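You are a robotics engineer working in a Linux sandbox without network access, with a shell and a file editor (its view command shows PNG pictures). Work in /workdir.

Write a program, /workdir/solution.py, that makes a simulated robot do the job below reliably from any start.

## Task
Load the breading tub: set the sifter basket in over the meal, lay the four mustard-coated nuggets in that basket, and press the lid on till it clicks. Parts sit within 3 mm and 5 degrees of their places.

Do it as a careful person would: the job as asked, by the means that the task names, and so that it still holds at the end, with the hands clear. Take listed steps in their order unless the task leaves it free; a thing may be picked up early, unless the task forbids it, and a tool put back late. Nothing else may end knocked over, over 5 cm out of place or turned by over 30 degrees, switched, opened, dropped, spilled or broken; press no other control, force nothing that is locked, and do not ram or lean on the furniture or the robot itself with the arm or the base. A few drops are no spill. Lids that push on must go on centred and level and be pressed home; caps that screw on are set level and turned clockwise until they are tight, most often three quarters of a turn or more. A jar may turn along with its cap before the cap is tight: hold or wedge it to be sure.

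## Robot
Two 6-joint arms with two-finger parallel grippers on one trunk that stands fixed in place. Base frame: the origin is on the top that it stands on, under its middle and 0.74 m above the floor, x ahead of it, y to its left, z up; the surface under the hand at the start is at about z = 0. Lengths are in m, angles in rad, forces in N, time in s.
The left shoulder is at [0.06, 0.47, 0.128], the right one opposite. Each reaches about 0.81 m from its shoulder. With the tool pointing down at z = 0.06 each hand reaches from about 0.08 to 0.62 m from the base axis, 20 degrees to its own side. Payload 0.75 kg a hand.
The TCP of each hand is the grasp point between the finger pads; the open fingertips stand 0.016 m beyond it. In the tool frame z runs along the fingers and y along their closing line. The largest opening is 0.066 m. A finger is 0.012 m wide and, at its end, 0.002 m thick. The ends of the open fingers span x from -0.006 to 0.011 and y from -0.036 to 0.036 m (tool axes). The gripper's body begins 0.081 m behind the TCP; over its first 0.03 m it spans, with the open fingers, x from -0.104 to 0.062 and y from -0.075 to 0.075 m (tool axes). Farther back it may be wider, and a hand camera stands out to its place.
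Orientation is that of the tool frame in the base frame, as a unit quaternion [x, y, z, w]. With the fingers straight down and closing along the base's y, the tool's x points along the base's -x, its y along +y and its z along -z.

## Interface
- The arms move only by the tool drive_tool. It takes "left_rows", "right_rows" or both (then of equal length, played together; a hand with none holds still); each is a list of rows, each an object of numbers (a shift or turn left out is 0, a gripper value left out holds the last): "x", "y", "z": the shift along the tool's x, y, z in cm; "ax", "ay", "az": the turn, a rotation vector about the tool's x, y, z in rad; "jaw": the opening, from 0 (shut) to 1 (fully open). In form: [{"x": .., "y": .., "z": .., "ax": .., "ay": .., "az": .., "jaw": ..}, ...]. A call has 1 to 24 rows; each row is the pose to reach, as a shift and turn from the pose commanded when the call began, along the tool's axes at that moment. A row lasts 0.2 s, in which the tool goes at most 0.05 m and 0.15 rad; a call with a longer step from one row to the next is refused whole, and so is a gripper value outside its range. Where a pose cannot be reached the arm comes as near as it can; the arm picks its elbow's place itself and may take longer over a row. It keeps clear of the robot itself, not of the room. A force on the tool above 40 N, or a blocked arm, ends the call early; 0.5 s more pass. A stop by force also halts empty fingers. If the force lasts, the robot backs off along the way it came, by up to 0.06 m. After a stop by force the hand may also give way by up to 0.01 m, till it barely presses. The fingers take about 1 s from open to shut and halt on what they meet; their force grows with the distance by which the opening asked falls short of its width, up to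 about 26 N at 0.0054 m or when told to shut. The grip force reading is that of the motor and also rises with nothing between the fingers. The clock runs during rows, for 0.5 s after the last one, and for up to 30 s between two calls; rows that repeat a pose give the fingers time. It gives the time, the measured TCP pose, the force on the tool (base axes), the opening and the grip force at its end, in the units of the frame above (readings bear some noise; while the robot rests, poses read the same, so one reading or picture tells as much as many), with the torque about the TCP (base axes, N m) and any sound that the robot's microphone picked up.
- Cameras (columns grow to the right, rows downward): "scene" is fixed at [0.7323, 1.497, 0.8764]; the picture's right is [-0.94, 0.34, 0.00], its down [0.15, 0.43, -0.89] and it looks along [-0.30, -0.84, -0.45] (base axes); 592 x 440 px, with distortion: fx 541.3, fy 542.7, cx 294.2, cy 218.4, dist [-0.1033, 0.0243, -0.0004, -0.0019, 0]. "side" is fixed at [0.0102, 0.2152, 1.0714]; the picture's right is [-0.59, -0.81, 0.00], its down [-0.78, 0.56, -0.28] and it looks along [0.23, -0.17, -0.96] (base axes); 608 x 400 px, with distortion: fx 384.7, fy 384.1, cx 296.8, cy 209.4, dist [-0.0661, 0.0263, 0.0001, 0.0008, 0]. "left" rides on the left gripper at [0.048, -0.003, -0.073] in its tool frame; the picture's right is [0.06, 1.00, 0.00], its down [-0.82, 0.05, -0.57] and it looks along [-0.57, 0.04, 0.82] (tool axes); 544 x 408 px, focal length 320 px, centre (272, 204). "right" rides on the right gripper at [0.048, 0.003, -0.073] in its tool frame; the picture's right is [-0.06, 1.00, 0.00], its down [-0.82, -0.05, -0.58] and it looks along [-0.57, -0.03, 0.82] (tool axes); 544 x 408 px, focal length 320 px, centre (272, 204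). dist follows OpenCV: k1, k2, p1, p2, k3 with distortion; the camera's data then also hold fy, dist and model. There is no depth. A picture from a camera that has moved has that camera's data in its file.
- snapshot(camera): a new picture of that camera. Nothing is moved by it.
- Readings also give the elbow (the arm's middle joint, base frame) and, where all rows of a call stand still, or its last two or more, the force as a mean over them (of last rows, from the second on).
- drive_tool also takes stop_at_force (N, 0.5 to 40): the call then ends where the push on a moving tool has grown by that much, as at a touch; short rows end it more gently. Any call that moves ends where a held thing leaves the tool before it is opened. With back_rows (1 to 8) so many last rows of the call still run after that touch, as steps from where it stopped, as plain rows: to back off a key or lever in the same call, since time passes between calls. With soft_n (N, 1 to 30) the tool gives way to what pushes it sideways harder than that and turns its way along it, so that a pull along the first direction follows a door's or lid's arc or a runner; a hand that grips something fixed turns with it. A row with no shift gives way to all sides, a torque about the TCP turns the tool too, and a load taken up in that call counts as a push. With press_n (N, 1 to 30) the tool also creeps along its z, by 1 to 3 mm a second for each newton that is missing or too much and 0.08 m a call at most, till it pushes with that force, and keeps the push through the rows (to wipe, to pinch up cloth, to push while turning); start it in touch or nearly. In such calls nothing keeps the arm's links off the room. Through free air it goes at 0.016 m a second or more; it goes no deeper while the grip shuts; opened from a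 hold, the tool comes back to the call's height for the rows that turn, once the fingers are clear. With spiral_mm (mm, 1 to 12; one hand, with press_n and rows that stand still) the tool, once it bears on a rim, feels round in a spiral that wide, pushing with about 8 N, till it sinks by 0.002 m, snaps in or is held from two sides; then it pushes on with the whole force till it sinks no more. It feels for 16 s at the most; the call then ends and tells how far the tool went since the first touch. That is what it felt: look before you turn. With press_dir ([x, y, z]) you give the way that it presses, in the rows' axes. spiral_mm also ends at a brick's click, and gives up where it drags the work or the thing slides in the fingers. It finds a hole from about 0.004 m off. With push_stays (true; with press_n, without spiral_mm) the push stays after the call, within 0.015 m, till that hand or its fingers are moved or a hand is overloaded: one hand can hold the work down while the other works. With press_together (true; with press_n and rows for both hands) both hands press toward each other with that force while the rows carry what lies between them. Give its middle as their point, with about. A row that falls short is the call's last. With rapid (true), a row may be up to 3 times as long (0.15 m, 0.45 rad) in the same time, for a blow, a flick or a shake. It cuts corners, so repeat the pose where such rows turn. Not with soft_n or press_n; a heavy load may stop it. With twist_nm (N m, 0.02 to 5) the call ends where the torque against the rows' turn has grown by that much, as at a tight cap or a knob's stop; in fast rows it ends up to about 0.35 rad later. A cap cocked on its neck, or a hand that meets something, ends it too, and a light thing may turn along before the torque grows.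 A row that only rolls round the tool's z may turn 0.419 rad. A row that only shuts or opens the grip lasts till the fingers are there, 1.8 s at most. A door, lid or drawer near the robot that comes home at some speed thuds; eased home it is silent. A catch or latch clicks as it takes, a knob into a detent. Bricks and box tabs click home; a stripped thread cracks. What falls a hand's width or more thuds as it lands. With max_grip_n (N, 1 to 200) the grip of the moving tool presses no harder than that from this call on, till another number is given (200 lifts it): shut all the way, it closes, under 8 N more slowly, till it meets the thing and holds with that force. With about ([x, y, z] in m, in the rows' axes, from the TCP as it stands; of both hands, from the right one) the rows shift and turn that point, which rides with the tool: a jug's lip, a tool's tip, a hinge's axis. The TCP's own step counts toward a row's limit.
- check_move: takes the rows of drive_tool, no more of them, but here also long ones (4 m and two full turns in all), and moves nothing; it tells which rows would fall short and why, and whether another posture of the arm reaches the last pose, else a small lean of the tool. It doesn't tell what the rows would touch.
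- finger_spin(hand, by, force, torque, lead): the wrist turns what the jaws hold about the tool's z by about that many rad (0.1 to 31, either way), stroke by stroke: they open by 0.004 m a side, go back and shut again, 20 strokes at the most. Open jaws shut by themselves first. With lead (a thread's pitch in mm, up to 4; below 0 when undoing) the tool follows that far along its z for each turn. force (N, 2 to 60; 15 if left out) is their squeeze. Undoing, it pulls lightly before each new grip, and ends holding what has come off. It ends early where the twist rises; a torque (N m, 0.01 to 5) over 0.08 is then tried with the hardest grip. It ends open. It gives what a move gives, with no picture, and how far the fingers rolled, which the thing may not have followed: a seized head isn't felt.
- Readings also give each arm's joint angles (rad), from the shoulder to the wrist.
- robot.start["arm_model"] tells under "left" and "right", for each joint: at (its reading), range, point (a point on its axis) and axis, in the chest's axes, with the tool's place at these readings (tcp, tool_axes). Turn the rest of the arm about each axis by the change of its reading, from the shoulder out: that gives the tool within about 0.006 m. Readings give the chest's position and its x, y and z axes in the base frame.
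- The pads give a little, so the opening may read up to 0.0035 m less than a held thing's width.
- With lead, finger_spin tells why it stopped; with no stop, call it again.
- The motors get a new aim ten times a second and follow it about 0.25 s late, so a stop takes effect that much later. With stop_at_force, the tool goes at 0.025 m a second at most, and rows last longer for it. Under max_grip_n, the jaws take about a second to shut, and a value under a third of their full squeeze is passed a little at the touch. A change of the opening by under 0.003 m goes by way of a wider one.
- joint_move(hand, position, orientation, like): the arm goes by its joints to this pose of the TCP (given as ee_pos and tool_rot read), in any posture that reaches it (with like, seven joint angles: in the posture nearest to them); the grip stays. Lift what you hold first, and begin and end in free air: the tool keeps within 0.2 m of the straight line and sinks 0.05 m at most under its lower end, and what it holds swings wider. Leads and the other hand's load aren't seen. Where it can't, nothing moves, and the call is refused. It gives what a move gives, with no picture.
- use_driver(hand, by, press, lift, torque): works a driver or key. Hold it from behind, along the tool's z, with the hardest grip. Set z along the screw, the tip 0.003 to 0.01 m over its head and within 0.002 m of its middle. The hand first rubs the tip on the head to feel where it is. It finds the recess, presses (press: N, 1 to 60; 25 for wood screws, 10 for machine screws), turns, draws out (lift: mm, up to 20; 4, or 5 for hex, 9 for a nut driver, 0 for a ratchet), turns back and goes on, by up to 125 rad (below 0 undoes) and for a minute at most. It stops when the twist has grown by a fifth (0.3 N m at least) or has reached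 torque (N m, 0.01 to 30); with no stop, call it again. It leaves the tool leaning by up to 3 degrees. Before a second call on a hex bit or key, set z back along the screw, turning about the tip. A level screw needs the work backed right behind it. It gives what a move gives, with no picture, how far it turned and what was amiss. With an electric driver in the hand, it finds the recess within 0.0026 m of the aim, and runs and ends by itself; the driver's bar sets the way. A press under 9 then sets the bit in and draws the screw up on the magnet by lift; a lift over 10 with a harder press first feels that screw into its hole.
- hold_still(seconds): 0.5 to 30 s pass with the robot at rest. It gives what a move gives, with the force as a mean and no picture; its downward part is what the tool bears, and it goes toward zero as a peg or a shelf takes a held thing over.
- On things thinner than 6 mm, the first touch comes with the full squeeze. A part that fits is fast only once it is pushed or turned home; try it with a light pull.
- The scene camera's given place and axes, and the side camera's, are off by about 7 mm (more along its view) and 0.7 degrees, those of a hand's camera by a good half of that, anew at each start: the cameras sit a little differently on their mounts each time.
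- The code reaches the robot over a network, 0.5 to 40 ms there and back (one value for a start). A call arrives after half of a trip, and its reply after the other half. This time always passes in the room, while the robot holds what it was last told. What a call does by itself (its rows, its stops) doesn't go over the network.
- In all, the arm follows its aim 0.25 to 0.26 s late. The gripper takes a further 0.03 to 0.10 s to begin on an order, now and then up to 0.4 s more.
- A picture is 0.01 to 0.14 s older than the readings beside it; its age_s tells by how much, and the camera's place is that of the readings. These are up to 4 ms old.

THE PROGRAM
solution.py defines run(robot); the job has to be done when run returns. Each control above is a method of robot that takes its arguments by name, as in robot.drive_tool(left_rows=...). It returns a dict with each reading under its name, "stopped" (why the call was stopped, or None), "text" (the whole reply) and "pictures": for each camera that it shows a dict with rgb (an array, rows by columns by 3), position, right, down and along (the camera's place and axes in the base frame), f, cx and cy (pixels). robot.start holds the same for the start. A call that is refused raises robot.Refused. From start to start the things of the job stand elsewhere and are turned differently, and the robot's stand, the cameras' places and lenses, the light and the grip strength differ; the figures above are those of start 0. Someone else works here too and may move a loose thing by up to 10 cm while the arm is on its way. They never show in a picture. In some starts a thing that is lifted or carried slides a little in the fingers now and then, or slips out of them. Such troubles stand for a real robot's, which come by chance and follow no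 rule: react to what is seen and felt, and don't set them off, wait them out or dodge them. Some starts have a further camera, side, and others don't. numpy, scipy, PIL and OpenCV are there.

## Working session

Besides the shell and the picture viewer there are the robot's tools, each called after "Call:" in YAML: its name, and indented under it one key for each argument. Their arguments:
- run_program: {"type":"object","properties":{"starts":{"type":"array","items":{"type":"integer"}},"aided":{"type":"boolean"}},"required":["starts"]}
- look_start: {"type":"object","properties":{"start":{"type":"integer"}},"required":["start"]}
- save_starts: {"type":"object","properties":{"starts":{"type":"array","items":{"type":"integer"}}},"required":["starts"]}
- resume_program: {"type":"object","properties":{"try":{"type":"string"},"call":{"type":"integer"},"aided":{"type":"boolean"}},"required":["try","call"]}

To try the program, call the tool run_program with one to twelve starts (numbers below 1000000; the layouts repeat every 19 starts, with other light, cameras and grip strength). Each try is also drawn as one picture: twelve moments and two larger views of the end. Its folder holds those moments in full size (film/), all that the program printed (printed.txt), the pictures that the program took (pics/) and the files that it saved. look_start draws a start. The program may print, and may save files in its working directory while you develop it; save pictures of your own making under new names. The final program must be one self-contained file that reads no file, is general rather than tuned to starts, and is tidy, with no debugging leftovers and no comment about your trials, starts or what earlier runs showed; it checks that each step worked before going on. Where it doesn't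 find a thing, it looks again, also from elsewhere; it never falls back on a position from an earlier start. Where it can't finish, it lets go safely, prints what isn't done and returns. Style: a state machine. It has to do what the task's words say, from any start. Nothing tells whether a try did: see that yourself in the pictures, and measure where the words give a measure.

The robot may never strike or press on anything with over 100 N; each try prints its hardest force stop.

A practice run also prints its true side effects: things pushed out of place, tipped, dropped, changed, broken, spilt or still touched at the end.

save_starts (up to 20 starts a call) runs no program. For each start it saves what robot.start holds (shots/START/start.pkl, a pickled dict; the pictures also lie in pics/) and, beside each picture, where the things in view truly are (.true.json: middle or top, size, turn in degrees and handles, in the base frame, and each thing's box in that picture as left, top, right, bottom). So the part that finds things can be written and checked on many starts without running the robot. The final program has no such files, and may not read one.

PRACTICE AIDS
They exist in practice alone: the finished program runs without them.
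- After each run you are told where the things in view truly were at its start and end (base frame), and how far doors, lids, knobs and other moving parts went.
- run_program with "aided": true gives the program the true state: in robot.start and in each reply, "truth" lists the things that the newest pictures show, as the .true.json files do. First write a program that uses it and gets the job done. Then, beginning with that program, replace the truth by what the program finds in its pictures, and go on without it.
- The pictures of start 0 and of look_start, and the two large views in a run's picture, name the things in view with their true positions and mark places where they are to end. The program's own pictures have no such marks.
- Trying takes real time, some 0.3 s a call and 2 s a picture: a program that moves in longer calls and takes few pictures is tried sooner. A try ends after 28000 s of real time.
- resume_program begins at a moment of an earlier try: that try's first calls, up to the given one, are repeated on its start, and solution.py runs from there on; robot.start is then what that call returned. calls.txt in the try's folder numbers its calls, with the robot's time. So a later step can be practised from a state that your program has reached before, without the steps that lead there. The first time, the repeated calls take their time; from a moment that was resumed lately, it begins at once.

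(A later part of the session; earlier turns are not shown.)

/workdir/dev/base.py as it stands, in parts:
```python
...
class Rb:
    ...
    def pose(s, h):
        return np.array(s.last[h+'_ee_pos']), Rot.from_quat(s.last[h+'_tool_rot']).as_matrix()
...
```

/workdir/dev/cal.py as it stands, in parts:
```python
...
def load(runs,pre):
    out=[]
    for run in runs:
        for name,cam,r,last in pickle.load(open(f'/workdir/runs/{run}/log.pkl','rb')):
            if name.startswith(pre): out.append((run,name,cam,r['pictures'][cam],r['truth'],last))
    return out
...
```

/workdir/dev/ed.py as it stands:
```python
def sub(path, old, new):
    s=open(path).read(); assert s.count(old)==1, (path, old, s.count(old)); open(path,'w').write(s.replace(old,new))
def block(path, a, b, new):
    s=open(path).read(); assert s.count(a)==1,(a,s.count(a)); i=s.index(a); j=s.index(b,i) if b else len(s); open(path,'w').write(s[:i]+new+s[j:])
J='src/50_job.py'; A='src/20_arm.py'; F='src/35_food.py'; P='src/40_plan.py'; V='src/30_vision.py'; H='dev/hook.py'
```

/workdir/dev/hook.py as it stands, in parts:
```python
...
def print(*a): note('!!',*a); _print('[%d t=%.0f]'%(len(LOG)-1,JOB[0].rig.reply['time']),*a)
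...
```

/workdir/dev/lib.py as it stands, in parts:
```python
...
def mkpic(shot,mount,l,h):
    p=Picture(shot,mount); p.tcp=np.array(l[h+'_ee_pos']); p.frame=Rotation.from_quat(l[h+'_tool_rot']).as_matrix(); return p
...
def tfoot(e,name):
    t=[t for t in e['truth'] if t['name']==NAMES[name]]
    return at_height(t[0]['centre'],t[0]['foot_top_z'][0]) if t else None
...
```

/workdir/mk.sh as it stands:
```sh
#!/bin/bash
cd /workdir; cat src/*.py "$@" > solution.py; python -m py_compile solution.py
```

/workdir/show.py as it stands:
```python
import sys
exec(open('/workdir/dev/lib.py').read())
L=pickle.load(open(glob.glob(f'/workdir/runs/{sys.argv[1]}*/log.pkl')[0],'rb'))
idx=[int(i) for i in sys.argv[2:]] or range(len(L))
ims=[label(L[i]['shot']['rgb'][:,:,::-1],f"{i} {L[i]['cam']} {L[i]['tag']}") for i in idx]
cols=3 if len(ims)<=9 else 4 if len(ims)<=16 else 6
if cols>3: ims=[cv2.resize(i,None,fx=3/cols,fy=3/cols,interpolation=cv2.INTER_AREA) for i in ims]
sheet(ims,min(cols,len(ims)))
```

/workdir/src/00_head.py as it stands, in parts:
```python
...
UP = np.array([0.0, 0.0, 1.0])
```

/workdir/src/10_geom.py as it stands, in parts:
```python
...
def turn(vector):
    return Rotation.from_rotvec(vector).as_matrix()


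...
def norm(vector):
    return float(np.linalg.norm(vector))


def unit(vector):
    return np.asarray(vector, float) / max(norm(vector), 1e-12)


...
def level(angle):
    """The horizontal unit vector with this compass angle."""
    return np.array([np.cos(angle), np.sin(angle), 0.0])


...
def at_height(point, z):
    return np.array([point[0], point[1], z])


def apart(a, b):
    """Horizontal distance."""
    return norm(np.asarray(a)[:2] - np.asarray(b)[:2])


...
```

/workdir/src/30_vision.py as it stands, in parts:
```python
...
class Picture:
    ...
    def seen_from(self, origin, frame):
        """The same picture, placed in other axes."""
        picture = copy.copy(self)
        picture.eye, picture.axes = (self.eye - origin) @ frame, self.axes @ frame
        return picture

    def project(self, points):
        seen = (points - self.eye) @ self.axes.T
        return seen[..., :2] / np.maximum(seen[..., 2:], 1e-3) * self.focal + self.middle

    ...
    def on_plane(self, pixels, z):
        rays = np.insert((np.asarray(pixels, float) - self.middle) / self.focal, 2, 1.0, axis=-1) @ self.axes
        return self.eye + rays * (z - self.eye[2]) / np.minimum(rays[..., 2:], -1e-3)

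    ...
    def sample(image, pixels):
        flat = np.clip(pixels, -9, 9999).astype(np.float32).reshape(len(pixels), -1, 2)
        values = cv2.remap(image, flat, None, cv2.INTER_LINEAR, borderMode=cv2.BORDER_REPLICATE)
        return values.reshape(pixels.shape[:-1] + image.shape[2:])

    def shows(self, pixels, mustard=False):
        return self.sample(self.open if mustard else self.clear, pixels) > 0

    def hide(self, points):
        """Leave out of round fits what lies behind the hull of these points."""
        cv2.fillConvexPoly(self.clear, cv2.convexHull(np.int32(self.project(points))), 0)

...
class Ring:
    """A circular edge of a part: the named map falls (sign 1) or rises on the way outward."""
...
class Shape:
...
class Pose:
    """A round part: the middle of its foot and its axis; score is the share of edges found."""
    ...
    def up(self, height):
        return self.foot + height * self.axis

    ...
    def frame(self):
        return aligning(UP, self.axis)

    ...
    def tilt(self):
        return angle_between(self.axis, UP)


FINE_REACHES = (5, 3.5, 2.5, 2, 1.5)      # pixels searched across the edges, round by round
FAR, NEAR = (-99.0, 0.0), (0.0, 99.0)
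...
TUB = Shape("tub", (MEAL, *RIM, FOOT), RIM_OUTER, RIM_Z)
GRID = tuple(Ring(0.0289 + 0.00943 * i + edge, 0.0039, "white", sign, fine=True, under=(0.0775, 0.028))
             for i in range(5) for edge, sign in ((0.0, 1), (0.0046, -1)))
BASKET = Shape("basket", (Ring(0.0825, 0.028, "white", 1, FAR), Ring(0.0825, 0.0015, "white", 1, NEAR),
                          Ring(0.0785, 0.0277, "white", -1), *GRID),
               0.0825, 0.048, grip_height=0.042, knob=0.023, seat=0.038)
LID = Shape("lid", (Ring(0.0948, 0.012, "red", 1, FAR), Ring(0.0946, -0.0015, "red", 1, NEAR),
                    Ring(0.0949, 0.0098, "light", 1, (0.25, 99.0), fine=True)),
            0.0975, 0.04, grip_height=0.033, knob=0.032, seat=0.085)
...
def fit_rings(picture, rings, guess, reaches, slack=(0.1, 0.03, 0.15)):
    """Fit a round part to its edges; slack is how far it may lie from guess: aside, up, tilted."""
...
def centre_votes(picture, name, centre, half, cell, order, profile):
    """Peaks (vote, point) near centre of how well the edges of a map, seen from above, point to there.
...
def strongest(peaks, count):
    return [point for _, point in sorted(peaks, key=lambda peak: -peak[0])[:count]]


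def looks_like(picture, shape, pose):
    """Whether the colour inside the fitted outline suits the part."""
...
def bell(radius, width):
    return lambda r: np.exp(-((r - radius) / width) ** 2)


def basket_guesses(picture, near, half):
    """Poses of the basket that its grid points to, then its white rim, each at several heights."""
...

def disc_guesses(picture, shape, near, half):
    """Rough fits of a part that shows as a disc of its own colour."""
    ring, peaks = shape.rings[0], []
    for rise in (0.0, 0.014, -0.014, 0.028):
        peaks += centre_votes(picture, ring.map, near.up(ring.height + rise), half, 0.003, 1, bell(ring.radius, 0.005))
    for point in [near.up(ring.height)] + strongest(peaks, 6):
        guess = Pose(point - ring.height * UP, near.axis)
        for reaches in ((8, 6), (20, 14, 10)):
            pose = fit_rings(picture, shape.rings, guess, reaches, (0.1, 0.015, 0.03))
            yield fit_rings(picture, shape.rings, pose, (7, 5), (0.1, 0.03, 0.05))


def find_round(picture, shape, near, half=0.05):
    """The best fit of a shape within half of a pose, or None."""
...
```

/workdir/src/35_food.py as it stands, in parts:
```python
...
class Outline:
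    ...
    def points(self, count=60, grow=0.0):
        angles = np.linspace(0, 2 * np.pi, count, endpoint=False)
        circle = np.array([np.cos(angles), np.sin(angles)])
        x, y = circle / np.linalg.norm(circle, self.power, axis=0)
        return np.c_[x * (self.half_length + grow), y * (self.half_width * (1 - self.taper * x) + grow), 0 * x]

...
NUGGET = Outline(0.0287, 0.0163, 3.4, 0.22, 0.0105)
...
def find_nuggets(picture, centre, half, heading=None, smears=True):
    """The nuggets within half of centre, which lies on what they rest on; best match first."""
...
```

View /workdir/tmp/a.png

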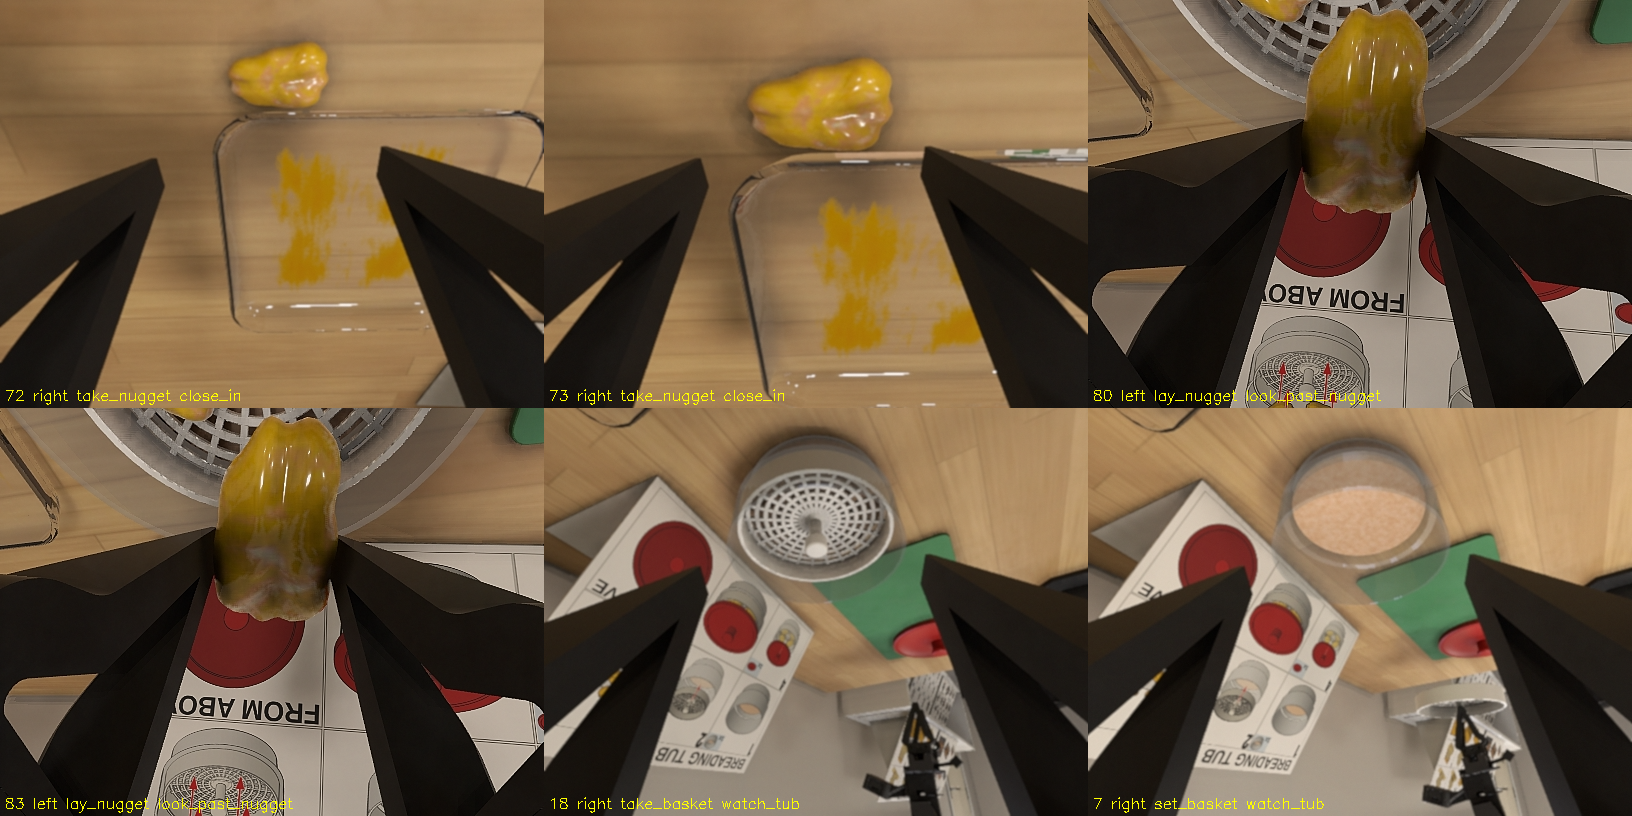

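```bash
cd /workdir && python show.py 016_start40 86 87 88 90 107 108; grep -A22 'TAKE_LID' runs/016_start40/trace.txt | cut -c1-200; tail -22 runs/016_start40/trace.txt | cut -c1-200; grep -B4 -A2 "isn't where" runs/016_start40/trace.txt | cut -c1-170;  grep -B4 -A2 "isn't where" runs/016_start43/trace.txt | cut -c1-170 | head -24
```

```text
TAKE_LID t=444 cpu 81
   [83] locate lid [314.  402.4   9.3] tilt 4.0 s1.00 n120
   [84] take_round lid [309.2 399.2   8. ] tilt 4.3 s1.00 n69
   [85] take_round lid [310.7 398.9   7.3] tilt 4.2 s1.00 n71
   [85] lower left short 0.0 miss [ 1.8 -1.4  2.4] [-3.8  0.9  0.6]
   [85] grip left 31.5 33.2
SET_LID t=466 cpu 81
   [86] tub [ 299.1 -125.3  -14.8] 0.00 ['basket'] [ 0.1 -0.4 -2.1] tilt 4.4 true [ 0. -1. 38.] 0 laid ['41@-76 s1.13', '42@-168 s1.10', '48@107 s1.01', '46@14 s0.96']
   [87] servo lid none
!! SET_LID: the held lid isn't to be seen
RECOVER t=480 cpu 83
SET_LID t=486 cpu 83
   [88] no tub
   [89] tub [ 303.4 -126.2    0.7] 0.95 ['basket'] [ 0.3 -0.4 -2.1] tilt 3.6 true [ 0. -1. 38.] 0 laid ['41@-76 s1.13', '42@-168 s1.11', '47@106 s1.02', '46@14 s0.93']
!! SET_LID: the watching hand doesn't see the tub
RECOVER t=501 cpu 91
SET_LID t=506 cpu 91
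   [90] no tub
   [91] tub [ 303.3 -126.3    0.7] 0.96 ['basket'] [ 0.3 -0.4 -2.1] tilt 3.6 true [ 0. -1. 38.] 0 laid ['41@-76 s1.13', '43@-167 s1.11', '47@106 s1.02', '46@14 s0.95']
!! SET_LID: the watching hand doesn't see the tub
RECOVER t=517 cpu 98
SET_LID t=522 cpu 98
   [92] no tub
   [105] tub [ 303.2 -126.8    1. ] 0.96 ['basket'] [ 0.2 -0.3 -2.1] tilt 3.7 true [ 0. -1. 38.] 0 laid ['41@-76 s1.13', '43@-167 s1.11', '47@106 s1.02', '46@14 s0.94']
!! SET_LID: the watching hand doesn't see the tub
RECOVER t=630 cpu 150
SET_LID t=635 cpu 150
   [106] tub [ 296.8 -127.3  -10.6] 0.00 []
   [107] lid seen [-17.1  -3.4 124.7] tilt 0.2 s0.97 true [-17.  -5. 126.] 1
   [108] lid seen [  2.4  -0.8 108.9] tilt 0.1 s0.92 true [  2.  -2. 110.] 1
   [109] lid seen [ -0.2  -0.5 106.1] tilt 0.9 s0.94 true [  0.  -1. 106.] 1
   [110] lid seen [ -0.1   0.6 103. ] tilt 0.0 s0.95 true [ -1.   0. 104.] 1
   [111] lid seen [ 0.7  0.2 95.3] tilt 0.0 s0.96 true [ 0. -1. 96.] 1
   [112] lid seen [ 0.6 -0.3 84.5] tilt 0.1 s0.95 true [ 0. -1. 85.] 1
PRESS_LID t=655 cpu 157
   [112] press [ 314.6 -123.6  122.1] [ 0.6 -0.4  7.6]
   [112] press [ 314.6 -123.6  122. ] [ 1.5 -2.3 13.3]
   [112] press [ 314.5 -123.6  121.9] [ 0.   1.6 13.1]
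   [112] press [ 314.5 -123.6  121.7] [-0.2  1.6 17.9]
   [112] heard snap stopped None
   [112] press [ 314.2 -123.5  120.9] [ 1.1 -0.2 21.4]
   [112] press [ 314.4 -123.3  121. ] [ 0.5 -1.2  3. ]
ASSESS t=668 cpu 157
   [113] tub [ 302.5 -127.1   -0.2] 0.00 ['lid']
WITHDRAW t=675 cpu 157
   [39] look_past_nugget ['[-1. -1.] -3 s0.90']
   [39] follow_round basket none
   [39] follow none
   [40] tub [ 314.1 -115.6    3.8] 0.69 ['basket'] [-0.3 -1.7 -1.5] tilt 0.7 true [-1. -1. 38.] 0 laid ['46@16 s0.94']
!! LAY_NUGGET: the basket isn't where it was
RECOVER t=197 cpu 35
LAY_NUGGET t=202 cpu 35
--
   [46] refit [ 336.5 -358. ] -5 s0.54
   [46] grasp right [ 317.5 -301.4   26.6] head 25 lean [8.8 4.1] open 56 clear 8.2 cost 0.4
   [47] close_in ['[ 316.5 -303.5] 15 s0.61']
   [48] close_in []
!! TAKE_NUGGET: the nugget isn't where it was
RECOVER t=247 cpu 44
ASSESS t=255 cpu 44
   [56] look_past_nugget ['[-1.  0.] -3 s0.82']
   [56] follow_round basket none
   [56] follow none
   [57] tub [ 353.3 -104.7    6.8] 0.61 ['basket'] [-0.3 -1.9 -1.7] tilt 2.5 true [-1.  0. 38.] 0 laid ['47@-170 s1.06', '43@9 s0.92']
!! LAY_NUGGET: the basket isn't where it was
RECOVER t=321 cpu 52
LAY_NUGGET t=329 cpu 52
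--
   [60] look_past_nugget ['[-1.  0.] -3 s0.81']
   [60] follow_round basket none
   [60] follow none
   [61] tub [ 352.8 -105.1    7.1] 0.61 ['basket'] [-0.3 -1.7 -1.5] tilt 2.6 true [-1.  0. 38.] 0 laid ['47@-170 s1.07', '44@9 s0.96']
!! LAY_NUGGET: the basket isn't where it was
RECOVER t=356 cpu 58
LAY_NUGGET t=361 cpu 58
--
   [64] look_past_nugget ['[-1. -1.] -3 s0.78']
   [64] follow_round basket none
   [64] follow none
   [65] tub [ 352.7 -105.1    6.5] 0.60 ['basket'] [-0.2 -1.5 -1.4] tilt 2.5 true [-1.  0. 38.] 0 laid ['47@-171 s1.07', '44@9 s0.94']
!! LAY_NUGGET: the basket isn't where it was
RECOVER t=387 cpu 65
LAY_NUGGET t=392 cpu 65
--
```

View /workdir/tmp/a.png

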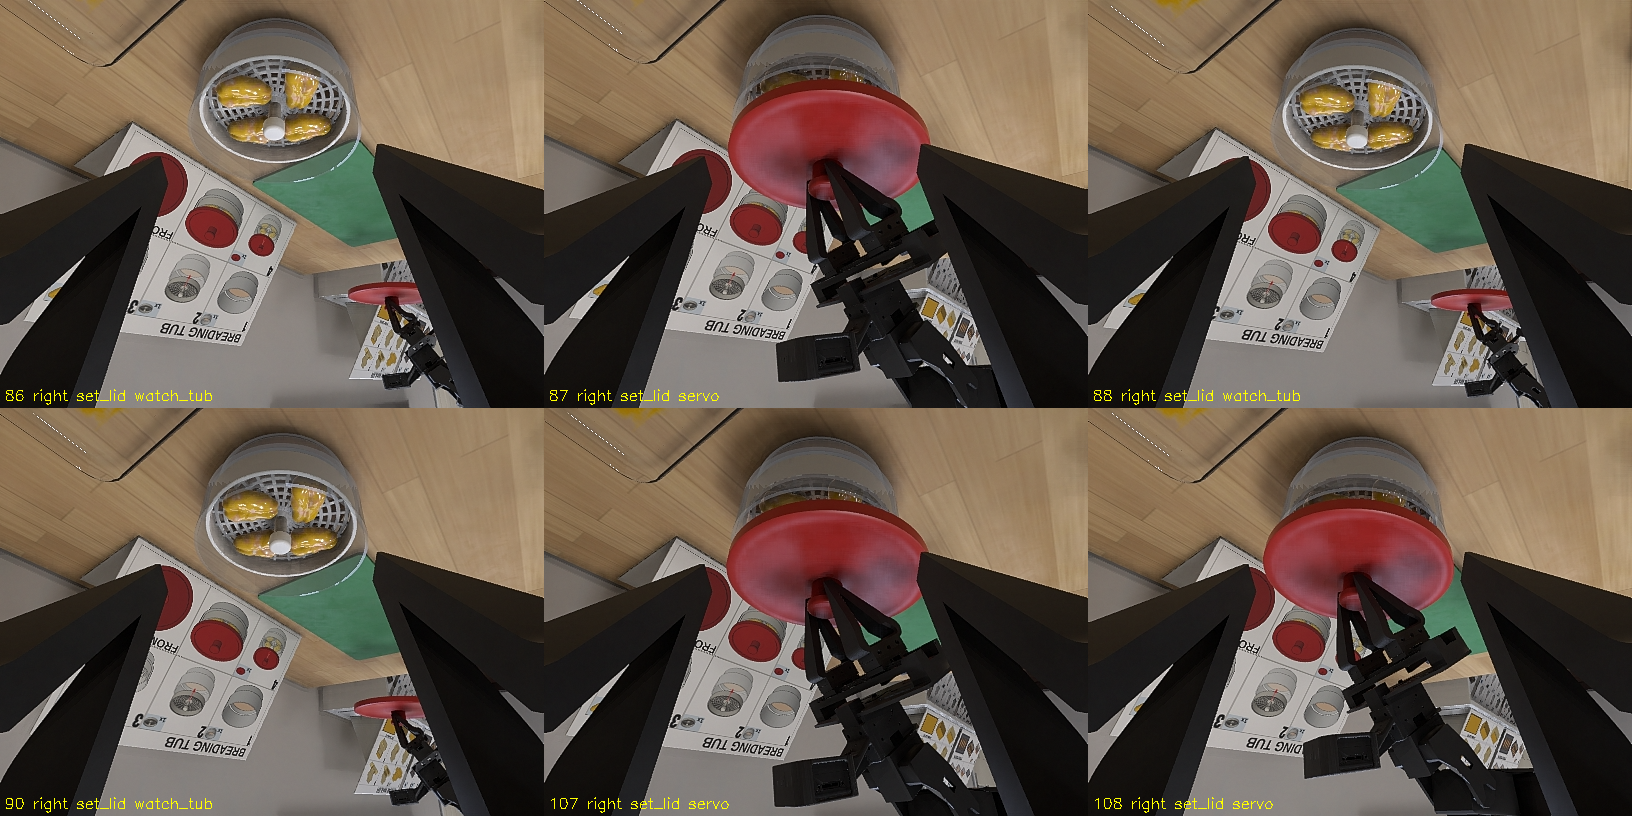

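```bash
cd /workdir && ./mk.sh && cat dev/lib.py; ls runs | tail -20; du -sh runs; free -g | head -2
```

```text
import glob, pickle, json, numpy as np, cv2, time
np.set_printoptions(precision=1,suppress=True,linewidth=170)
exec(''.join(open(f).read() for f in sorted(glob.glob('/workdir/src/*.py'))))
def startpic(d,h,mount=np.zeros(3)):
    return mkpic(d['pictures'][h],mount,d,h)
def mkpic(shot,mount,l,h):
    p=Picture(shot,mount); p.tcp=np.array(l[h+'_ee_pos']); p.frame=Rotation.from_quat(l[h+'_tool_rot']).as_matrix(); return p
def overlay(pic,items,s=1):
    im=cv2.resize(pic.rgb[:,:,::-1].copy(),None,fx=s,fy=s,interpolation=cv2.INTER_CUBIC)
    for rings,pose in items:
        for rg in rings:
            if rg.under: continue
            l,n,e,real=ring_edges(pic,pose,rg,1.5)
            if not len(l): continue
            u=pic.project(pose.foot+l@aligning(UP,pose.axis).T)
            for a,b,r in zip(u,e,real): cv2.circle(im,tuple(((a+.5)*s-.5).round().astype(int)),0 if s==1 else 1,(255,0,0) if r and norm(a-b)<.9 else (0,0,255),-1)
    return im
def sheet(ims,cols,out='/workdir/tmp/a.png'):
    ims=list(ims)
    while len(ims)%cols: ims.append(np.zeros_like(ims[0]))
    cv2.imwrite(out,np.vstack([np.hstack(ims[i:i+cols]) for i in range(0,len(ims),cols)]))
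NAMES={'tub':'breading tub','basket':'sifter basket','lid':'breading tub lid'}
def loadlog(run):
    out=[]
    for e in pickle.load(open(glob.glob(f'/workdir/runs/{run}*/log.pkl')[0],'rb')):
        h=e['cam']; l=e['last']
        e['pic']=mkpic(e['shot'],e['mount'],l,h)
        out.append(e)
    return out
def tfoot(e,name):
    t=[t for t in e['truth'] if t['name']==NAMES[name]]
    return at_height(t[0]['centre'],t[0]['foot_top_z'][0]) if t else None
def label(im,t): im=im.copy(); cv2.putText(im,t,(4,400),0,.5,(0,255,255),1); return im
009_start29
009_start33
009_start35
009_start36
010_start6
011_start6
012_start25
013_start39
013_start41
013_start51
013_start53
014_start39
014_start53
015_start53
016_start40
016_start43
016_start45
016_start47
016_start50
016_start72
1.5G	runs
               total        used        free      shared  buff/cache   available
Mem:               3           0           3           0           0           3
```

```bash
cd /workdir && cat > dev/h0.py <<'E'
# build the regression set
exec(open('/workdir/dev/lib.py').read())
import sys,os
SH={'tub':TUB,'basket':BASKET,'lid':LID}
def mk(e):
    p=mkpic(e['shot'],e['mount'],e['last'],e['cam'])
    if e['load'] and 'look_past' in e['tag']:
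        _,mid,ax=e['load']; own=p.seen_from(p.tcp+p.frame@mid,p.frame@ax)
        found=find_nuggets(own,-NUGGET.height*UP,0.02,heading=0.0,smears=False); slide=at_height(found[0].foot,0.0) if found else np.zeros(3)
        own.hide(slide+np.r_[NUGGET.points(20,-0.004)+0.006*UP,NUGGET.points(20,-0.002)-0.002*UP])
    return p
def exhaustive(p,shape,foot,rng):
    best=None
    cands=[]
    g=find_round(p,shape,Pose(foot),0.05)
    if g: cands.append(g)
    for k in range(60):
        if cands and max(c.score for c in cands)>0.8: break
        R=turn(rng.normal(0,0.05,3)); f=p.eye+R@(foot-p.eye)+rng.normal(0,0.004,3)
        q=fit_rings(p,shape.rings,Pose(f,R@UP),(10,7)+FINE_REACHES,(0.03,0.01,0.05)); q=fit_rings(p,shape.rings,q,FINE_REACHES)
        if q.score>0.5 and norm(q.foot-foot)<0.06 and q.tilt<0.2: cands.append(q)
    return max(cands,key=lambda c:c.count) if cands else None
if __name__=='__main__':
  rng=np.random.default_rng(0)
  for run in sys.argv[1:]:
    L=pickle.load(open(f'/workdir/runs/{run}/log.pkl','rb')); out=[]; seen=Counter(); prev=''
    for i,e in enumerate(L):
        if not e['truth']: continue
        tag=e['tag']; tub,bas,lid=(tfoot(e,n) for n in ('tub','basket','lid'))
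        inb=tub is not None and bas is not None and apart(tub,bas)<0.01 and bas[2]<0.045
        onl=tub is not None and lid is not None and apart(tub,lid)<0.01
        first=prev!=tag; prev=tag; item=None
        if 'watch_tub' in tag: item=('watch',('basket' if inb else 'tub'))
        elif 'servo' in tag and (first or i%5==0): item=('servo','lid' if 'lid' in tag else 'basket')
        elif 'look_past' in tag and not first: item=('lay','basket')
        elif tag.startswith('assess'): item=('over','lid' if onl else 'basket' if inb else 'tub')
        elif tag.startswith(('take_basket','take_lid')): item=('take','lid' if 'lid' in tag else 'basket')
        if not item or tfoot(e,item[1]) is None: continue
        seen[item]+=1
        if seen[item]>(10 if item[0]=='lay' else 3): continue
        foot=tfoot(e,item[1]); g=exhaustive(mk(e),SH[item[1]],foot,rng)
        if g is None: print('no GT',run,i,item); continue
        out.append(dict({k:e[k] for k in('shot','mount','last','cam','load','tag')},run=run,i=i,cat=item[0],shape=item[1],true=foot,gt=g.__dict__))
    pickle.dump(out,open(f'/workdir/tmp/reg_{run}.pkl','wb')); print(run,len(out),flush=True)
E
(python dev/h0.py 012_start25 013_start39 013_start41 013_start51 013_start53 016_start72 > tmp/h0a.txt 2>&1 & python dev/h0.py 016_start40 016_start43 016_start45 016_start47 016_start50 > tmp/h0b.txt 2>&1; wait); cat tmp/h0a.txt tmp/h0b.txt
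```

```text
Still running in the background as job /tmp/bash_jobs.1000/19acbbafd871 (pid 4862).
```

```bash
cd /workdir && cat tmp/h0a.txt tmp/h0b.txt; top -bn1 | head -12; env | grep -i thread
```

```text
012_start25 18
013_start39 17
013_start41 31
016_start40 32
top - 23:19:17 up  4:17,  0 users,  load average: 2.15, 2.00, 1.34
Tasks: 77 total, 3 running, 74 sleep, 0 d-sleep, 0 stopped, 0 zombie
%Cpu(s): 92.5 us,  3.8 sy,  0.0 ni,  0.0 id,  0.0 wa,  0.0 hi,  0.0 si,  3.8 st 
MiB Mem :   3987.3 total,   3078.2 free,    729.5 used,    402.6 buff/cache     
MiB Swap:      0.0 total,      0.0 free,      0.0 used.   3257.8 avail Mem 

  PID USER      PR  NI    VIRT    RES    SHR S  %CPU  %MEM     TIME+ COMMAND
 4866 agent     20   0  721508 252568  64340 R  91.0   6.2  10:28.43 python3.13
 4867 agent     20   0  742692 272960  64524 R  91.0   6.7  10:29.32 python3.13
 4893 agent     20   0    8484   5556   3300 R   4.3   0.1   0:00.05 top
    1 root      10 -10   67488  13140   9704 S   0.0   0.3   1:20.25 process_a+
    2 root      20   0       0      0      0 S   0.0   0.0   0:00.00 kthreadd
```

```bash
cd /workdir && cat tmp/h0a.txt tmp/h0b.txt; cat > dev/h1.py <<'E'
import sys; __name__='x'
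exec(open('/workdir/dev/h0.py').read())
L=pickle.load(open('/workdir/runs/016_start40/log.pkl','rb'))
e=L[87]; p=mk(e); R=pickle.load(open('/workdir/tmp/reg_016_start40.pkl','rb'))
for r in R:
    if r['i'] in (86,87,88,90): print(r['i'],r['shape'],r['true']*1e3,r['gt']['foot']*1e3,np.degrees(Pose(**r['gt']).tilt),r['gt']['score'],r['gt']['count'])
arm,mid,ax=e['load']; l=e['last']; F=Rotation.from_quat(l[arm+'_tool_rot']).as_matrix(); ex=np.array(l[arm+'_ee_pos'])+F@mid
near=Pose(ex,e['tub']['axis']); print('expected',ex*1e3)
for g in disc_guesses(p,LID,near,0.07):
    q=fit_rings(p,LID.rings,g,FINE_REACHES); print(g.foot*1e3,q.foot*1e3,'%.1f %.2f %d'%(np.degrees(q.tilt),q.score,q.count),looks_like(p,LID,q))
E
python dev/h1.py
```

```text
012_start25 18
013_start39 17
013_start41 31
013_start51 29
013_start53 18
016_start40 32
no GT 016_start43 56 ('lay', 'basket')
no GT 016_start43 60 ('lay', 'basket')
016_start43 29
016_start45 25
86 basket [ 315. -118.   38.] [ 302.2 -125.8   23.1] 4.423505320792741 0.7832957110609481 347
87 lid [ 300. -120.  125.] [ 292.4 -128.2  114.6] 4.9319674635111665 0.9583333333333334 115
88 basket [ 315. -118.   38.] [ 302.5 -127.    22.4] 4.422209970702093 0.7589285714285714 340
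expected [ 299.  -124.7  131.5]
[ 292.9 -126.7  137.4] [ 293.  -125.7  141.6] 4.2 0.30 35 False
[ 292.4 -128.3  114.8] [ 292.4 -128.2  114.6] 4.9 0.96 115 False
[ 292.4 -128.3  114.8] [ 292.4 -128.2  114.6] 4.9 0.96 115 False
[ 292.4 -128.3  114.8] [ 292.4 -128.2  114.6] 4.9 0.96 115 False
[ 282.9 -136.2  118.1] [ 284.7 -136.1  117.2] 3.5 0.46 54 True
[ 292.4 -128.3  114.8] [ 292.4 -128.2  114.6] 4.9 0.96 115 False
[ 262.5 -149.2  136.8] [ 266.6 -146.9  132.8] 3.0 0.38 45 True
[ 292.4 -128.3  114.7] [ 292.4 -128.2  114.6] 4.9 0.96 115 False
[ 282.5 -176.8  161.8] [ 282.9 -174.7  161.4] 8.2 0.32 34 False
[ 285.3 -166.5  156.3] [ 286.1 -165.9  156.2] 7.0 0.31 34 False
[350.6 -76.9 140.4] [359.7 -70.5 133.2] 3.7 0.32 30 False
[376.4 -55.1 128.8] [384.4 -49.2 123.6] 6.3 0.40 35 False
[ 285.  -163.6  148.3] [ 285.4 -163.2  149. ] 5.9 0.37 40 False
[ 292.4 -128.3  114.8] [ 292.4 -128.2  114.6] 4.9 0.96 115 False
```

```bash
cd /workdir && cat > dev/h1.py <<'E'
import sys; __name__='x'
exec(open('/workdir/dev/h0.py').read())
L=pickle.load(open('/workdir/runs/016_start40/log.pkl','rb'))
e=L[88]; p=mk(e)
near=Pose(at_height(e['tub']['foot'],0.038)); print('near',near.foot*1e3)
for g in basket_guesses(p,near,0.15):
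    q=fit_rings(p,BASKET.rings,g,FINE_REACHES); q2=fit_rings(p,BASKET.rings,g,(9,7)+FINE_REACHES); print(g.foot*1e3,q.foot*1e3,'%.1f %.2f %d'%(np.degrees(q.tilt),q.score,q.count),looks_like(p,BASKET,q),'|',q2.foot*1e3,'%.1f %.2f %d'%(np.degrees(q2.tilt),q2.score,q2.count))
# colour statistics
for f in sorted(glob.glob('/workdir/tmp/reg_*.pkl')):
    S={}
    for r in pickle.load(open(f,'rb')):
        p=mk(r); pose=Pose(**r['gt']); shape=SH[r['shape']]
        points = pose.up(shape.rings[0].height) + np.array([level(a) * r for a in np.linspace(0, 6.2, 40) for r in (0.03, 0.045, 0.055, 0.065)]) @ pose.frame.T
        pixels = p.project(points); pixels = pixels[p.shows(pixels)]
        if len(pixels)<5: print('few',r['run'],r['i'],r['cat']); continue
        c = np.log(p.sample(p.rgb, pixels) + 12.0)
        if shape is BASKET:
            b = c[np.argsort(-c[:, 2])[:len(c) // 5]]; v=(np.ptp(np.median(b, 0)), c[:, 2].std(),len(c))
        elif shape is LID: v=(np.median(c[:,0]-c[:,1]),np.percentile(c[:,0]-c[:,1],85),len(c))
        else: v=(np.median(c[:,0]-c[:,1]),np.median(c[:,1]-c[:,2]),len(c))
        S.setdefault(r['shape'],[]).append(v)
    print(f[17:-4],*['%s %s..%s'%(k,np.round(np.min(v,0),2).tolist(),np.round(np.max(v,0),2).tolist()) for k,v in sorted(S.items())])
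E
python dev/h1.py; cat tmp/h0a.txt tmp/h0b.txt | tail -5
```

```text
near [ 299.1 -125.3   38. ]
[ 303.1 -138.3   38. ] [ 298.7 -142.2   40.2] 3.8 0.40 183 True | [ 299.  -134.8   28.7] 6.1 0.49 225
[ 297.8 -145.    47. ] [ 298.  -149.1   51. ] 3.7 0.41 192 True | [ 296.1 -145.1   40.7] 5.9 0.43 193
[ 308.4 -131.6   29. ] [ 297.7 -141.7   38. ] 5.2 0.48 215 True | [ 302.5 -127.    22.4] 4.4 0.76 340
[ 292.5 -151.7   56. ] [ 294.3 -152.2   55.6] 9.1 0.36 176 True | [ 293.2 -153.1   56.6] 9.5 0.35 169
[ 313.7 -124.9   20. ] [ 312.5 -126.3   18.3] 1.8 0.35 157 True | [ 302.5 -127.    22.4] 4.4 0.76 340
[ 286.6 -159.2   66. ] [ 290.8 -153.6   60.9] 4.7 0.33 166 True | [ 293.  -155.2   54. ] 13.1 0.32 166
[ 319.6 -117.5   10. ] [ 319.2 -114.1    4.4] 5.8 0.42 177 True | [ 302.5 -127.    22.4] 4.4 0.76 340
[ 279.5 -168.1   78. ] [ 282.  -161.6   73. ] 6.6 0.30 162 True | [ 277.5 -165.9   80.7] 6.8 0.35 186
[ 326.6 -108.6   -2. ] [ 322.9 -111.     1.2] 7.0 0.42 175 True | [ 315.6 -111.    12.3] 9.1 0.57 217
[ 337.1 -210.3   38. ] [ 339.4 -211.5   32. ] 1.0 0.19 109 True | [ 351.5 -203.    17.8] 5.5 0.21 125
[ 330.6 -214.6   47. ] [ 329.2 -216.1   49.9] 1.4 0.22 128 True | [ 330.8 -212.7   43.3] 4.8 0.21 121
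[ 343.5 -206.1   29. ] [ 352.5 -201.6   16.9] 5.0 0.21 126 True | [ 358.5 -195.5   10.9] 6.5 0.21 120
[ 324.2 -218.9   56. ] [ 324.3 -217.6   54.2] 1.0 0.20 117 True | [ 328.6 -216.2   52.2] 3.8 0.19 112
[ 350.  -201.8   20. ] [ 351.4 -202.1   20.3] 2.4 0.19 108 True | [ 358.9 -195.2   11.1] 5.1 0.21 123
[ 317.  -223.6   66. ] [ 316.5 -224.7   67.3] 1.3 0.18 100 True | [ 318.4 -223.3   66.2] 2.3 0.18 103
[ 357.1 -197.1   10. ] [ 360.8 -193.1    7.6] 5.5 0.21 124 True | [ 361.5 -192.2    7. ] 7.1 0.22 125
[ 308.4 -229.3   78. ] [ 304.1 -231.5   81.8] 2.7 0.20 112 True | [ 303.2 -232.9   83.5] 4.3 0.20 107
[ 365.7 -191.4   -2. ] [ 360.7 -193.3    3.9] 1.3 0.24 135 True | [ 379.9 -185.4   -9.6] 10.1 0.23 136
[ 298.1 -129.1   23. ] [ 296.9 -132.3   26.2] 2.1 0.48 226 True | [ 298.4 -133.2   25.7] 4.1 0.50 238
[ 293.9 -134.7   28. ] [ 297.9 -132.1   25.2] 2.6 0.50 239 True | [ 296.1 -134.4   22.4] 6.9 0.38 197
[ 288.3 -138.9   33. ] [ 290.4 -139.5   30.8] 2.7 0.41 208 True | [ 296.  -134.5   22.5] 6.7 0.37 192
[ 279.9 -150.1   43. ] [ 282.4 -146.    38.1] 3.0 0.37 198 True | [ 288.1 -140.7   33.1] 1.9 0.39 198
012_start25 basket [0.0, 0.33, 112.0]..[0.09, 0.56, 160.0] lid [0.78, 0.94, 127.0]..[1.02, 1.1, 157.0] tub [0.16, 0.16, 155.0]..[0.16, 0.16, 160.0]
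013_start39 basket [0.02, 0.26, 26.0]..[0.09, 0.6, 157.0] tub [0.16, 0.18, 157.0]..[0.18, 0.19, 160.0]
013_start41 basket [0.01, 0.26, 35.0]..[0.11, 0.57, 160.0] lid [0.89, 0.95, 116.0]..[0.93, 1.16, 160.0] tub [0.19, 0.17, 125.0]..[0.22, 0.2, 160.0]
013_start51 basket [0.05, 0.32, 38.0]..[0.17, 0.6, 160.0] lid [0.62, 0.92, 122.0]..[0.95, 1.02, 157.0] tub [0.08, 0.07, 137.0]..[0.13, 0.13, 160.0]
013_start53 basket [0.0, 0.3, 31.0]..[0.04, 0.58, 156.0] tub [0.17, 0.15, 151.0]..[0.18, 0.17, 160.0]
016_start40 basket [0.01, 0.27, 45.0]..[0.09, 0.62, 160.0] lid [0.61, 0.87, 105.0]..[0.89, 1.05, 160.0] tub [0.16, 0.13, 160.0]..[0.19, 0.16, 160.0]
016_start43 basket [0.01, 0.29, 25.0]..[0.08, 0.5, 160.0] lid [0.74, 0.91, 90.0]..[0.99, 1.08, 159.0] tub [0.13, 0.13, 155.0]..[0.15, 0.16, 160.0]
016_start45 basket [0.08, 0.25, 17.0]..[0.16, 0.66, 160.0] tub [0.2, 0.22, 135.0]..[0.22, 0.23, 160.0]
016_start47 basket [0.01, 0.32, 47.0]..[0.15, 0.6, 160.0] lid [0.69, 0.97, 115.0]..[0.97, 1.11, 160.0] tub [0.19, 0.17, 160.0]..[0.21, 0.19, 160.0]
no GT 016_start43 56 ('lay', 'basket')
no GT 016_start43 60 ('lay', 'basket')
016_start43 29
016_start45 25
016_start47 27
```

```bash
cd /workdir && cat > tmp/var1.py <<'E'
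_bg=basket_guesses
def basket_guesses(picture,near,half):
    for g in _bg(picture,near,half):
        yield fit_rings(picture,BASKET.rings[0:3:2],g,(11,8,5),(0.03,0.015,0.04))
        yield g
E
sleep 100; cat tmp/h0b.txt | tail -1; time bash dev/h2.sh watch-basket
```

```text
016_start47 27
   none 013_start41 70 watch-basket 1 gt 0.80 329 None
   none 013_start51 86 watch-basket 1 gt 0.82 376 None
   none 016_start40 70 watch-basket 1 gt 0.85 383 None
   none 016_start40 86 watch-basket 1 gt 0.78 347 None
   none 016_start40 88 watch-basket 1 gt 0.76 340 None
   none 016_start43 87 watch-basket 1 gt 0.78 355 None
   none 016_start45 18 watch-basket 1 gt 0.89 581 None
   none 016_start45 30 watch-basket 1 gt 0.86 564 None
   none 016_start45 34 watch-basket 1 gt 0.88 572 None
   none 016_start47 69 watch-basket 1 gt 0.78 352 None
   none 016_start72 19 watch-basket 1 gt 0.93 611 None
   none 016_start72 76 watch-basket 1 gt 0.73 365 None
   wrong 016_start40 86 watch-basket 0 gt 0.78 347 [12.7 15.6 -6.9] 5.6 s0.59 n223
watch-basket {'ok': 7, 't': 64.7, 'none': 7}
watch-basket {'ok': 8, 't': 53.4, 'none': 5, 'wrong': 1}
real	1m9.071s
user	1m20.792s
sys	0m3.685s
```

```bash
cd /workdir && time bash dev/h2.sh watch-basket tmp/var1.py
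```

```text
   none 013_start41 70 watch-basket 1 gt 0.80 329 None
   none 016_start40 70 watch-basket 1 gt 0.85 383 None
   none 016_start43 87 watch-basket 1 gt 0.78 355 None
   none 016_start72 76 watch-basket 1 gt 0.73 365 None
   wrong 016_start40 88 watch-basket 1 gt 0.76 340 [ 6.8 12.3 -5.6] 4.1 s0.55 n218
watch-basket {'ok': 14, 't': 20.4}
watch-basket {'ok': 9, 't': 58.8, 'none': 4, 'wrong': 1}
real	1m2.571s
user	1m7.561s
sys	0m2.050s
```

```bash
cd /workdir && python - <<'E'
exec(open('dev/ed.py').read())
block(V,"def basket_guesses(","def disc_guesses(",'''def seen_at(picture, near, point, height):
    """The pose that has point this high on its axis. A rise from near is put down to the camera's tilt."""
    ahead = at_height(point - picture.eye, 0.0)
    slope = (point - near.up(height))[2] * ahead / (ahead @ ahead + 0.08**2)
    axis = unit(near.axis - slope)
    return Pose(point - height * axis, axis)


def basket_guesses(picture, near, half):
    """Rough poses of the basket, from where its grid and then its white rim point to, at several heights."""
    floor, rim = GRID[0].height, BASKET.rings[0].height
    peaks = centre_votes(picture, "white", near.up(floor), half, 0.001, 4, lambda r: 1.0 * (abs(r - 0.045) < 0.025))
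    for point, rise in itertools.product(strongest(peaks, 2), (0, -10, 10, -20, 20, -32, 32)):
        guess = seen_at(picture, near, picture.on_plane(picture.project(point), point[2] + rise / 1000), floor)
        yield fit_rings(picture, BASKET_RIM, guess, (11, 8, 5), (0.03, 0.015, 0.04))
        yield guess
    peaks = []
    for rise in np.arange(-4, 5) * 0.007:
        peaks += centre_votes(picture, "white", near.up(rim + rise), half, 0.0014, 1,
                              lambda r: bell(0.083, 0.002)(r) - bell(0.078, 0.002)(r))
    for point in strongest(peaks, 5):
        yield fit_rings(picture, BASKET_RIM, seen_at(picture, near, point, rim), (11, 8, 5), (0.03, 0.015, 0.04))


''')
sub(V,"guess = Pose(point - ring.height * UP, near.axis)","guess = seen_at(picture, near, point, ring.height)")
sub(V,"(0.0, 0.014, -0.014, 0.028):","(0.0, 0.014, -0.014, 0.028, -0.028):")
sub(V,'''BASKET = Shape("basket", (Ring(0.0825, 0.028, "white", 1, FAR), Ring(0.0825, 0.0015, "white", 1, NEAR),
                          Ring(0.0785, 0.0277, "white", -1), *GRID),
''','''BASKET_RIM = (Ring(0.0825, 0.028, "white", 1, FAR), Ring(0.0785, 0.0277, "white", -1))
BASKET = Shape("basket", (*BASKET_RIM, Ring(0.0825, 0.0015, "white", 1, NEAR), *GRID),
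''')
E
cat tmp/h0b.txt | tail -1; tail -1 tmp/h0a.txt; time bash dev/h2.sh watch
```

```text
016_start50 28
016_start72 28
   none 016_start45 7 watch-tub 1 gt 0.62 155 None
   wrong 016_start40 88 watch-basket 1 gt 0.76 340 [ 6.7 11.9 -5.4] 4.0 s0.56 n223
watch-basket {'ok': 11, 't': 21.3, 'wrong': 1}
watch-basket {'ok': 16, 't': 33.4}
watch-tub {'ok': 13, 't': 28.2, 'none': 1}
watch-tub {'ok': 6, 't': 12.1}
real	0m51.800s
user	1m36.626s
sys	0m1.588s
```

```bash
cd /workdir && time bash dev/h2.sh servo,over,take
```

```text
   none 016_start43 88 servo-lid 1 gt 0.88 106 None
   wrong 012_start25 134 over-lid 1 gt 1.00 71 [ 8.6 -2.5 -6.3] 7.9 s0.78 n57
   wrong 013_start41 67 take-lid 1 gt 1.00 120 [-1.6 -1.1  0.1] 8.1 s1.00 n120
   wrong 016_start40 83 take-lid 1 gt 1.00 120 [-1.   0.8  0.1] 5.5 s1.00 n120
   wrong 016_start40 84 take-lid 1 gt 1.00 69 [13.3 -5.1 -6.6] 3.2 s0.75 n53
   wrong 016_start43 84 take-lid 0 gt 0.81 75 [-0.7 -0.6  3.1] 12.1 s1.00 n90
   wrong 016_start43 84 take-lid 1 gt 0.81 75 [-0.3 -0.1  3.2] 12.1 s1.00 n90
   wrong 016_start43 85 take-lid 0 gt 1.00 64 [16.7 -6.9 -8.1] 4.8 s0.79 n54
   wrong 016_start43 85 take-lid 1 gt 1.00 64 [16.5 -7.5 -8. ] 4.8 s0.79 n54
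   wrong 016_start43 96 over-lid 0 gt 0.88 61 [ 4.5  0.5 -1.6] 2.6 s0.74 n53
   wrong 016_start43 96 over-lid 1 gt 0.88 61 [ 4.6  0.3 -1.3] 2.6 s0.74 n53
   wrong 016_start47 67 take-lid 0 gt 1.00 71 [ 9.8 -6.1 -8.2] 6.7 s0.74 n56
   wrong 016_start47 67 take-lid 1 gt 1.00 71 [10.9 -7.6 -6.9] 6.9 s0.75 n57
   wrong 016_start47 68 take-lid 0 gt 1.00 61 [ 7.4 -8.5 -5.7] 4.8 s0.72 n47
   wrong 016_start47 70 servo-lid 0 gt 0.85 101 [-0.1 -4.   3.9] 1.3 s0.98 n115
   wrong 016_start47 70 servo-lid 1 gt 0.85 101 [ 0.1 -3.9  4. ] 1.3 s0.98 n115
   wrong 016_start47 77 over-lid 0 gt 0.99 72 [ 8.  -1.7 -6.9] 7.3 s0.79 n60
   wrong 016_start72 74 take-lid 1 gt 1.00 67 [17.8 -3.4 -5.9] 3.8 s0.76 n54
   wrong 016_start72 82 over-lid 1 gt 0.97 70 [ 6.7 -1.1 -7.1] 7.2 s0.73 n53
over-basket {'ok': 28, 't': 14.6}
over-basket {'ok': 38, 't': 18.8}
over-lid {'ok': 3, 't': 1.6, 'wrong': 1}
over-lid {'ok': 8, 't': 4.4, 'wrong': 4}
over-tub {'ok': 22, 't': 14.6}
over-tub {'ok': 22, 't': 24.9}
servo-basket {'ok': 26, 't': 34.7}
servo-basket {'ok': 38, 't': 50.8}
servo-lid {'ok': 14, 't': 8.1, 'wrong': 2}
servo-lid {'ok': 25, 't': 12.0, 'none': 1}
take-basket {'ok': 26, 't': 14.9}
take-basket {'ok': 40, 't': 34.2}
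take-lid {'ok': 13, 't': 5.8, 'wrong': 5}
take-lid {'ok': 24, 't': 9.8, 'wrong': 6}
real	2m16.720s
user	4m10.039s
sys	0m5.324s
```

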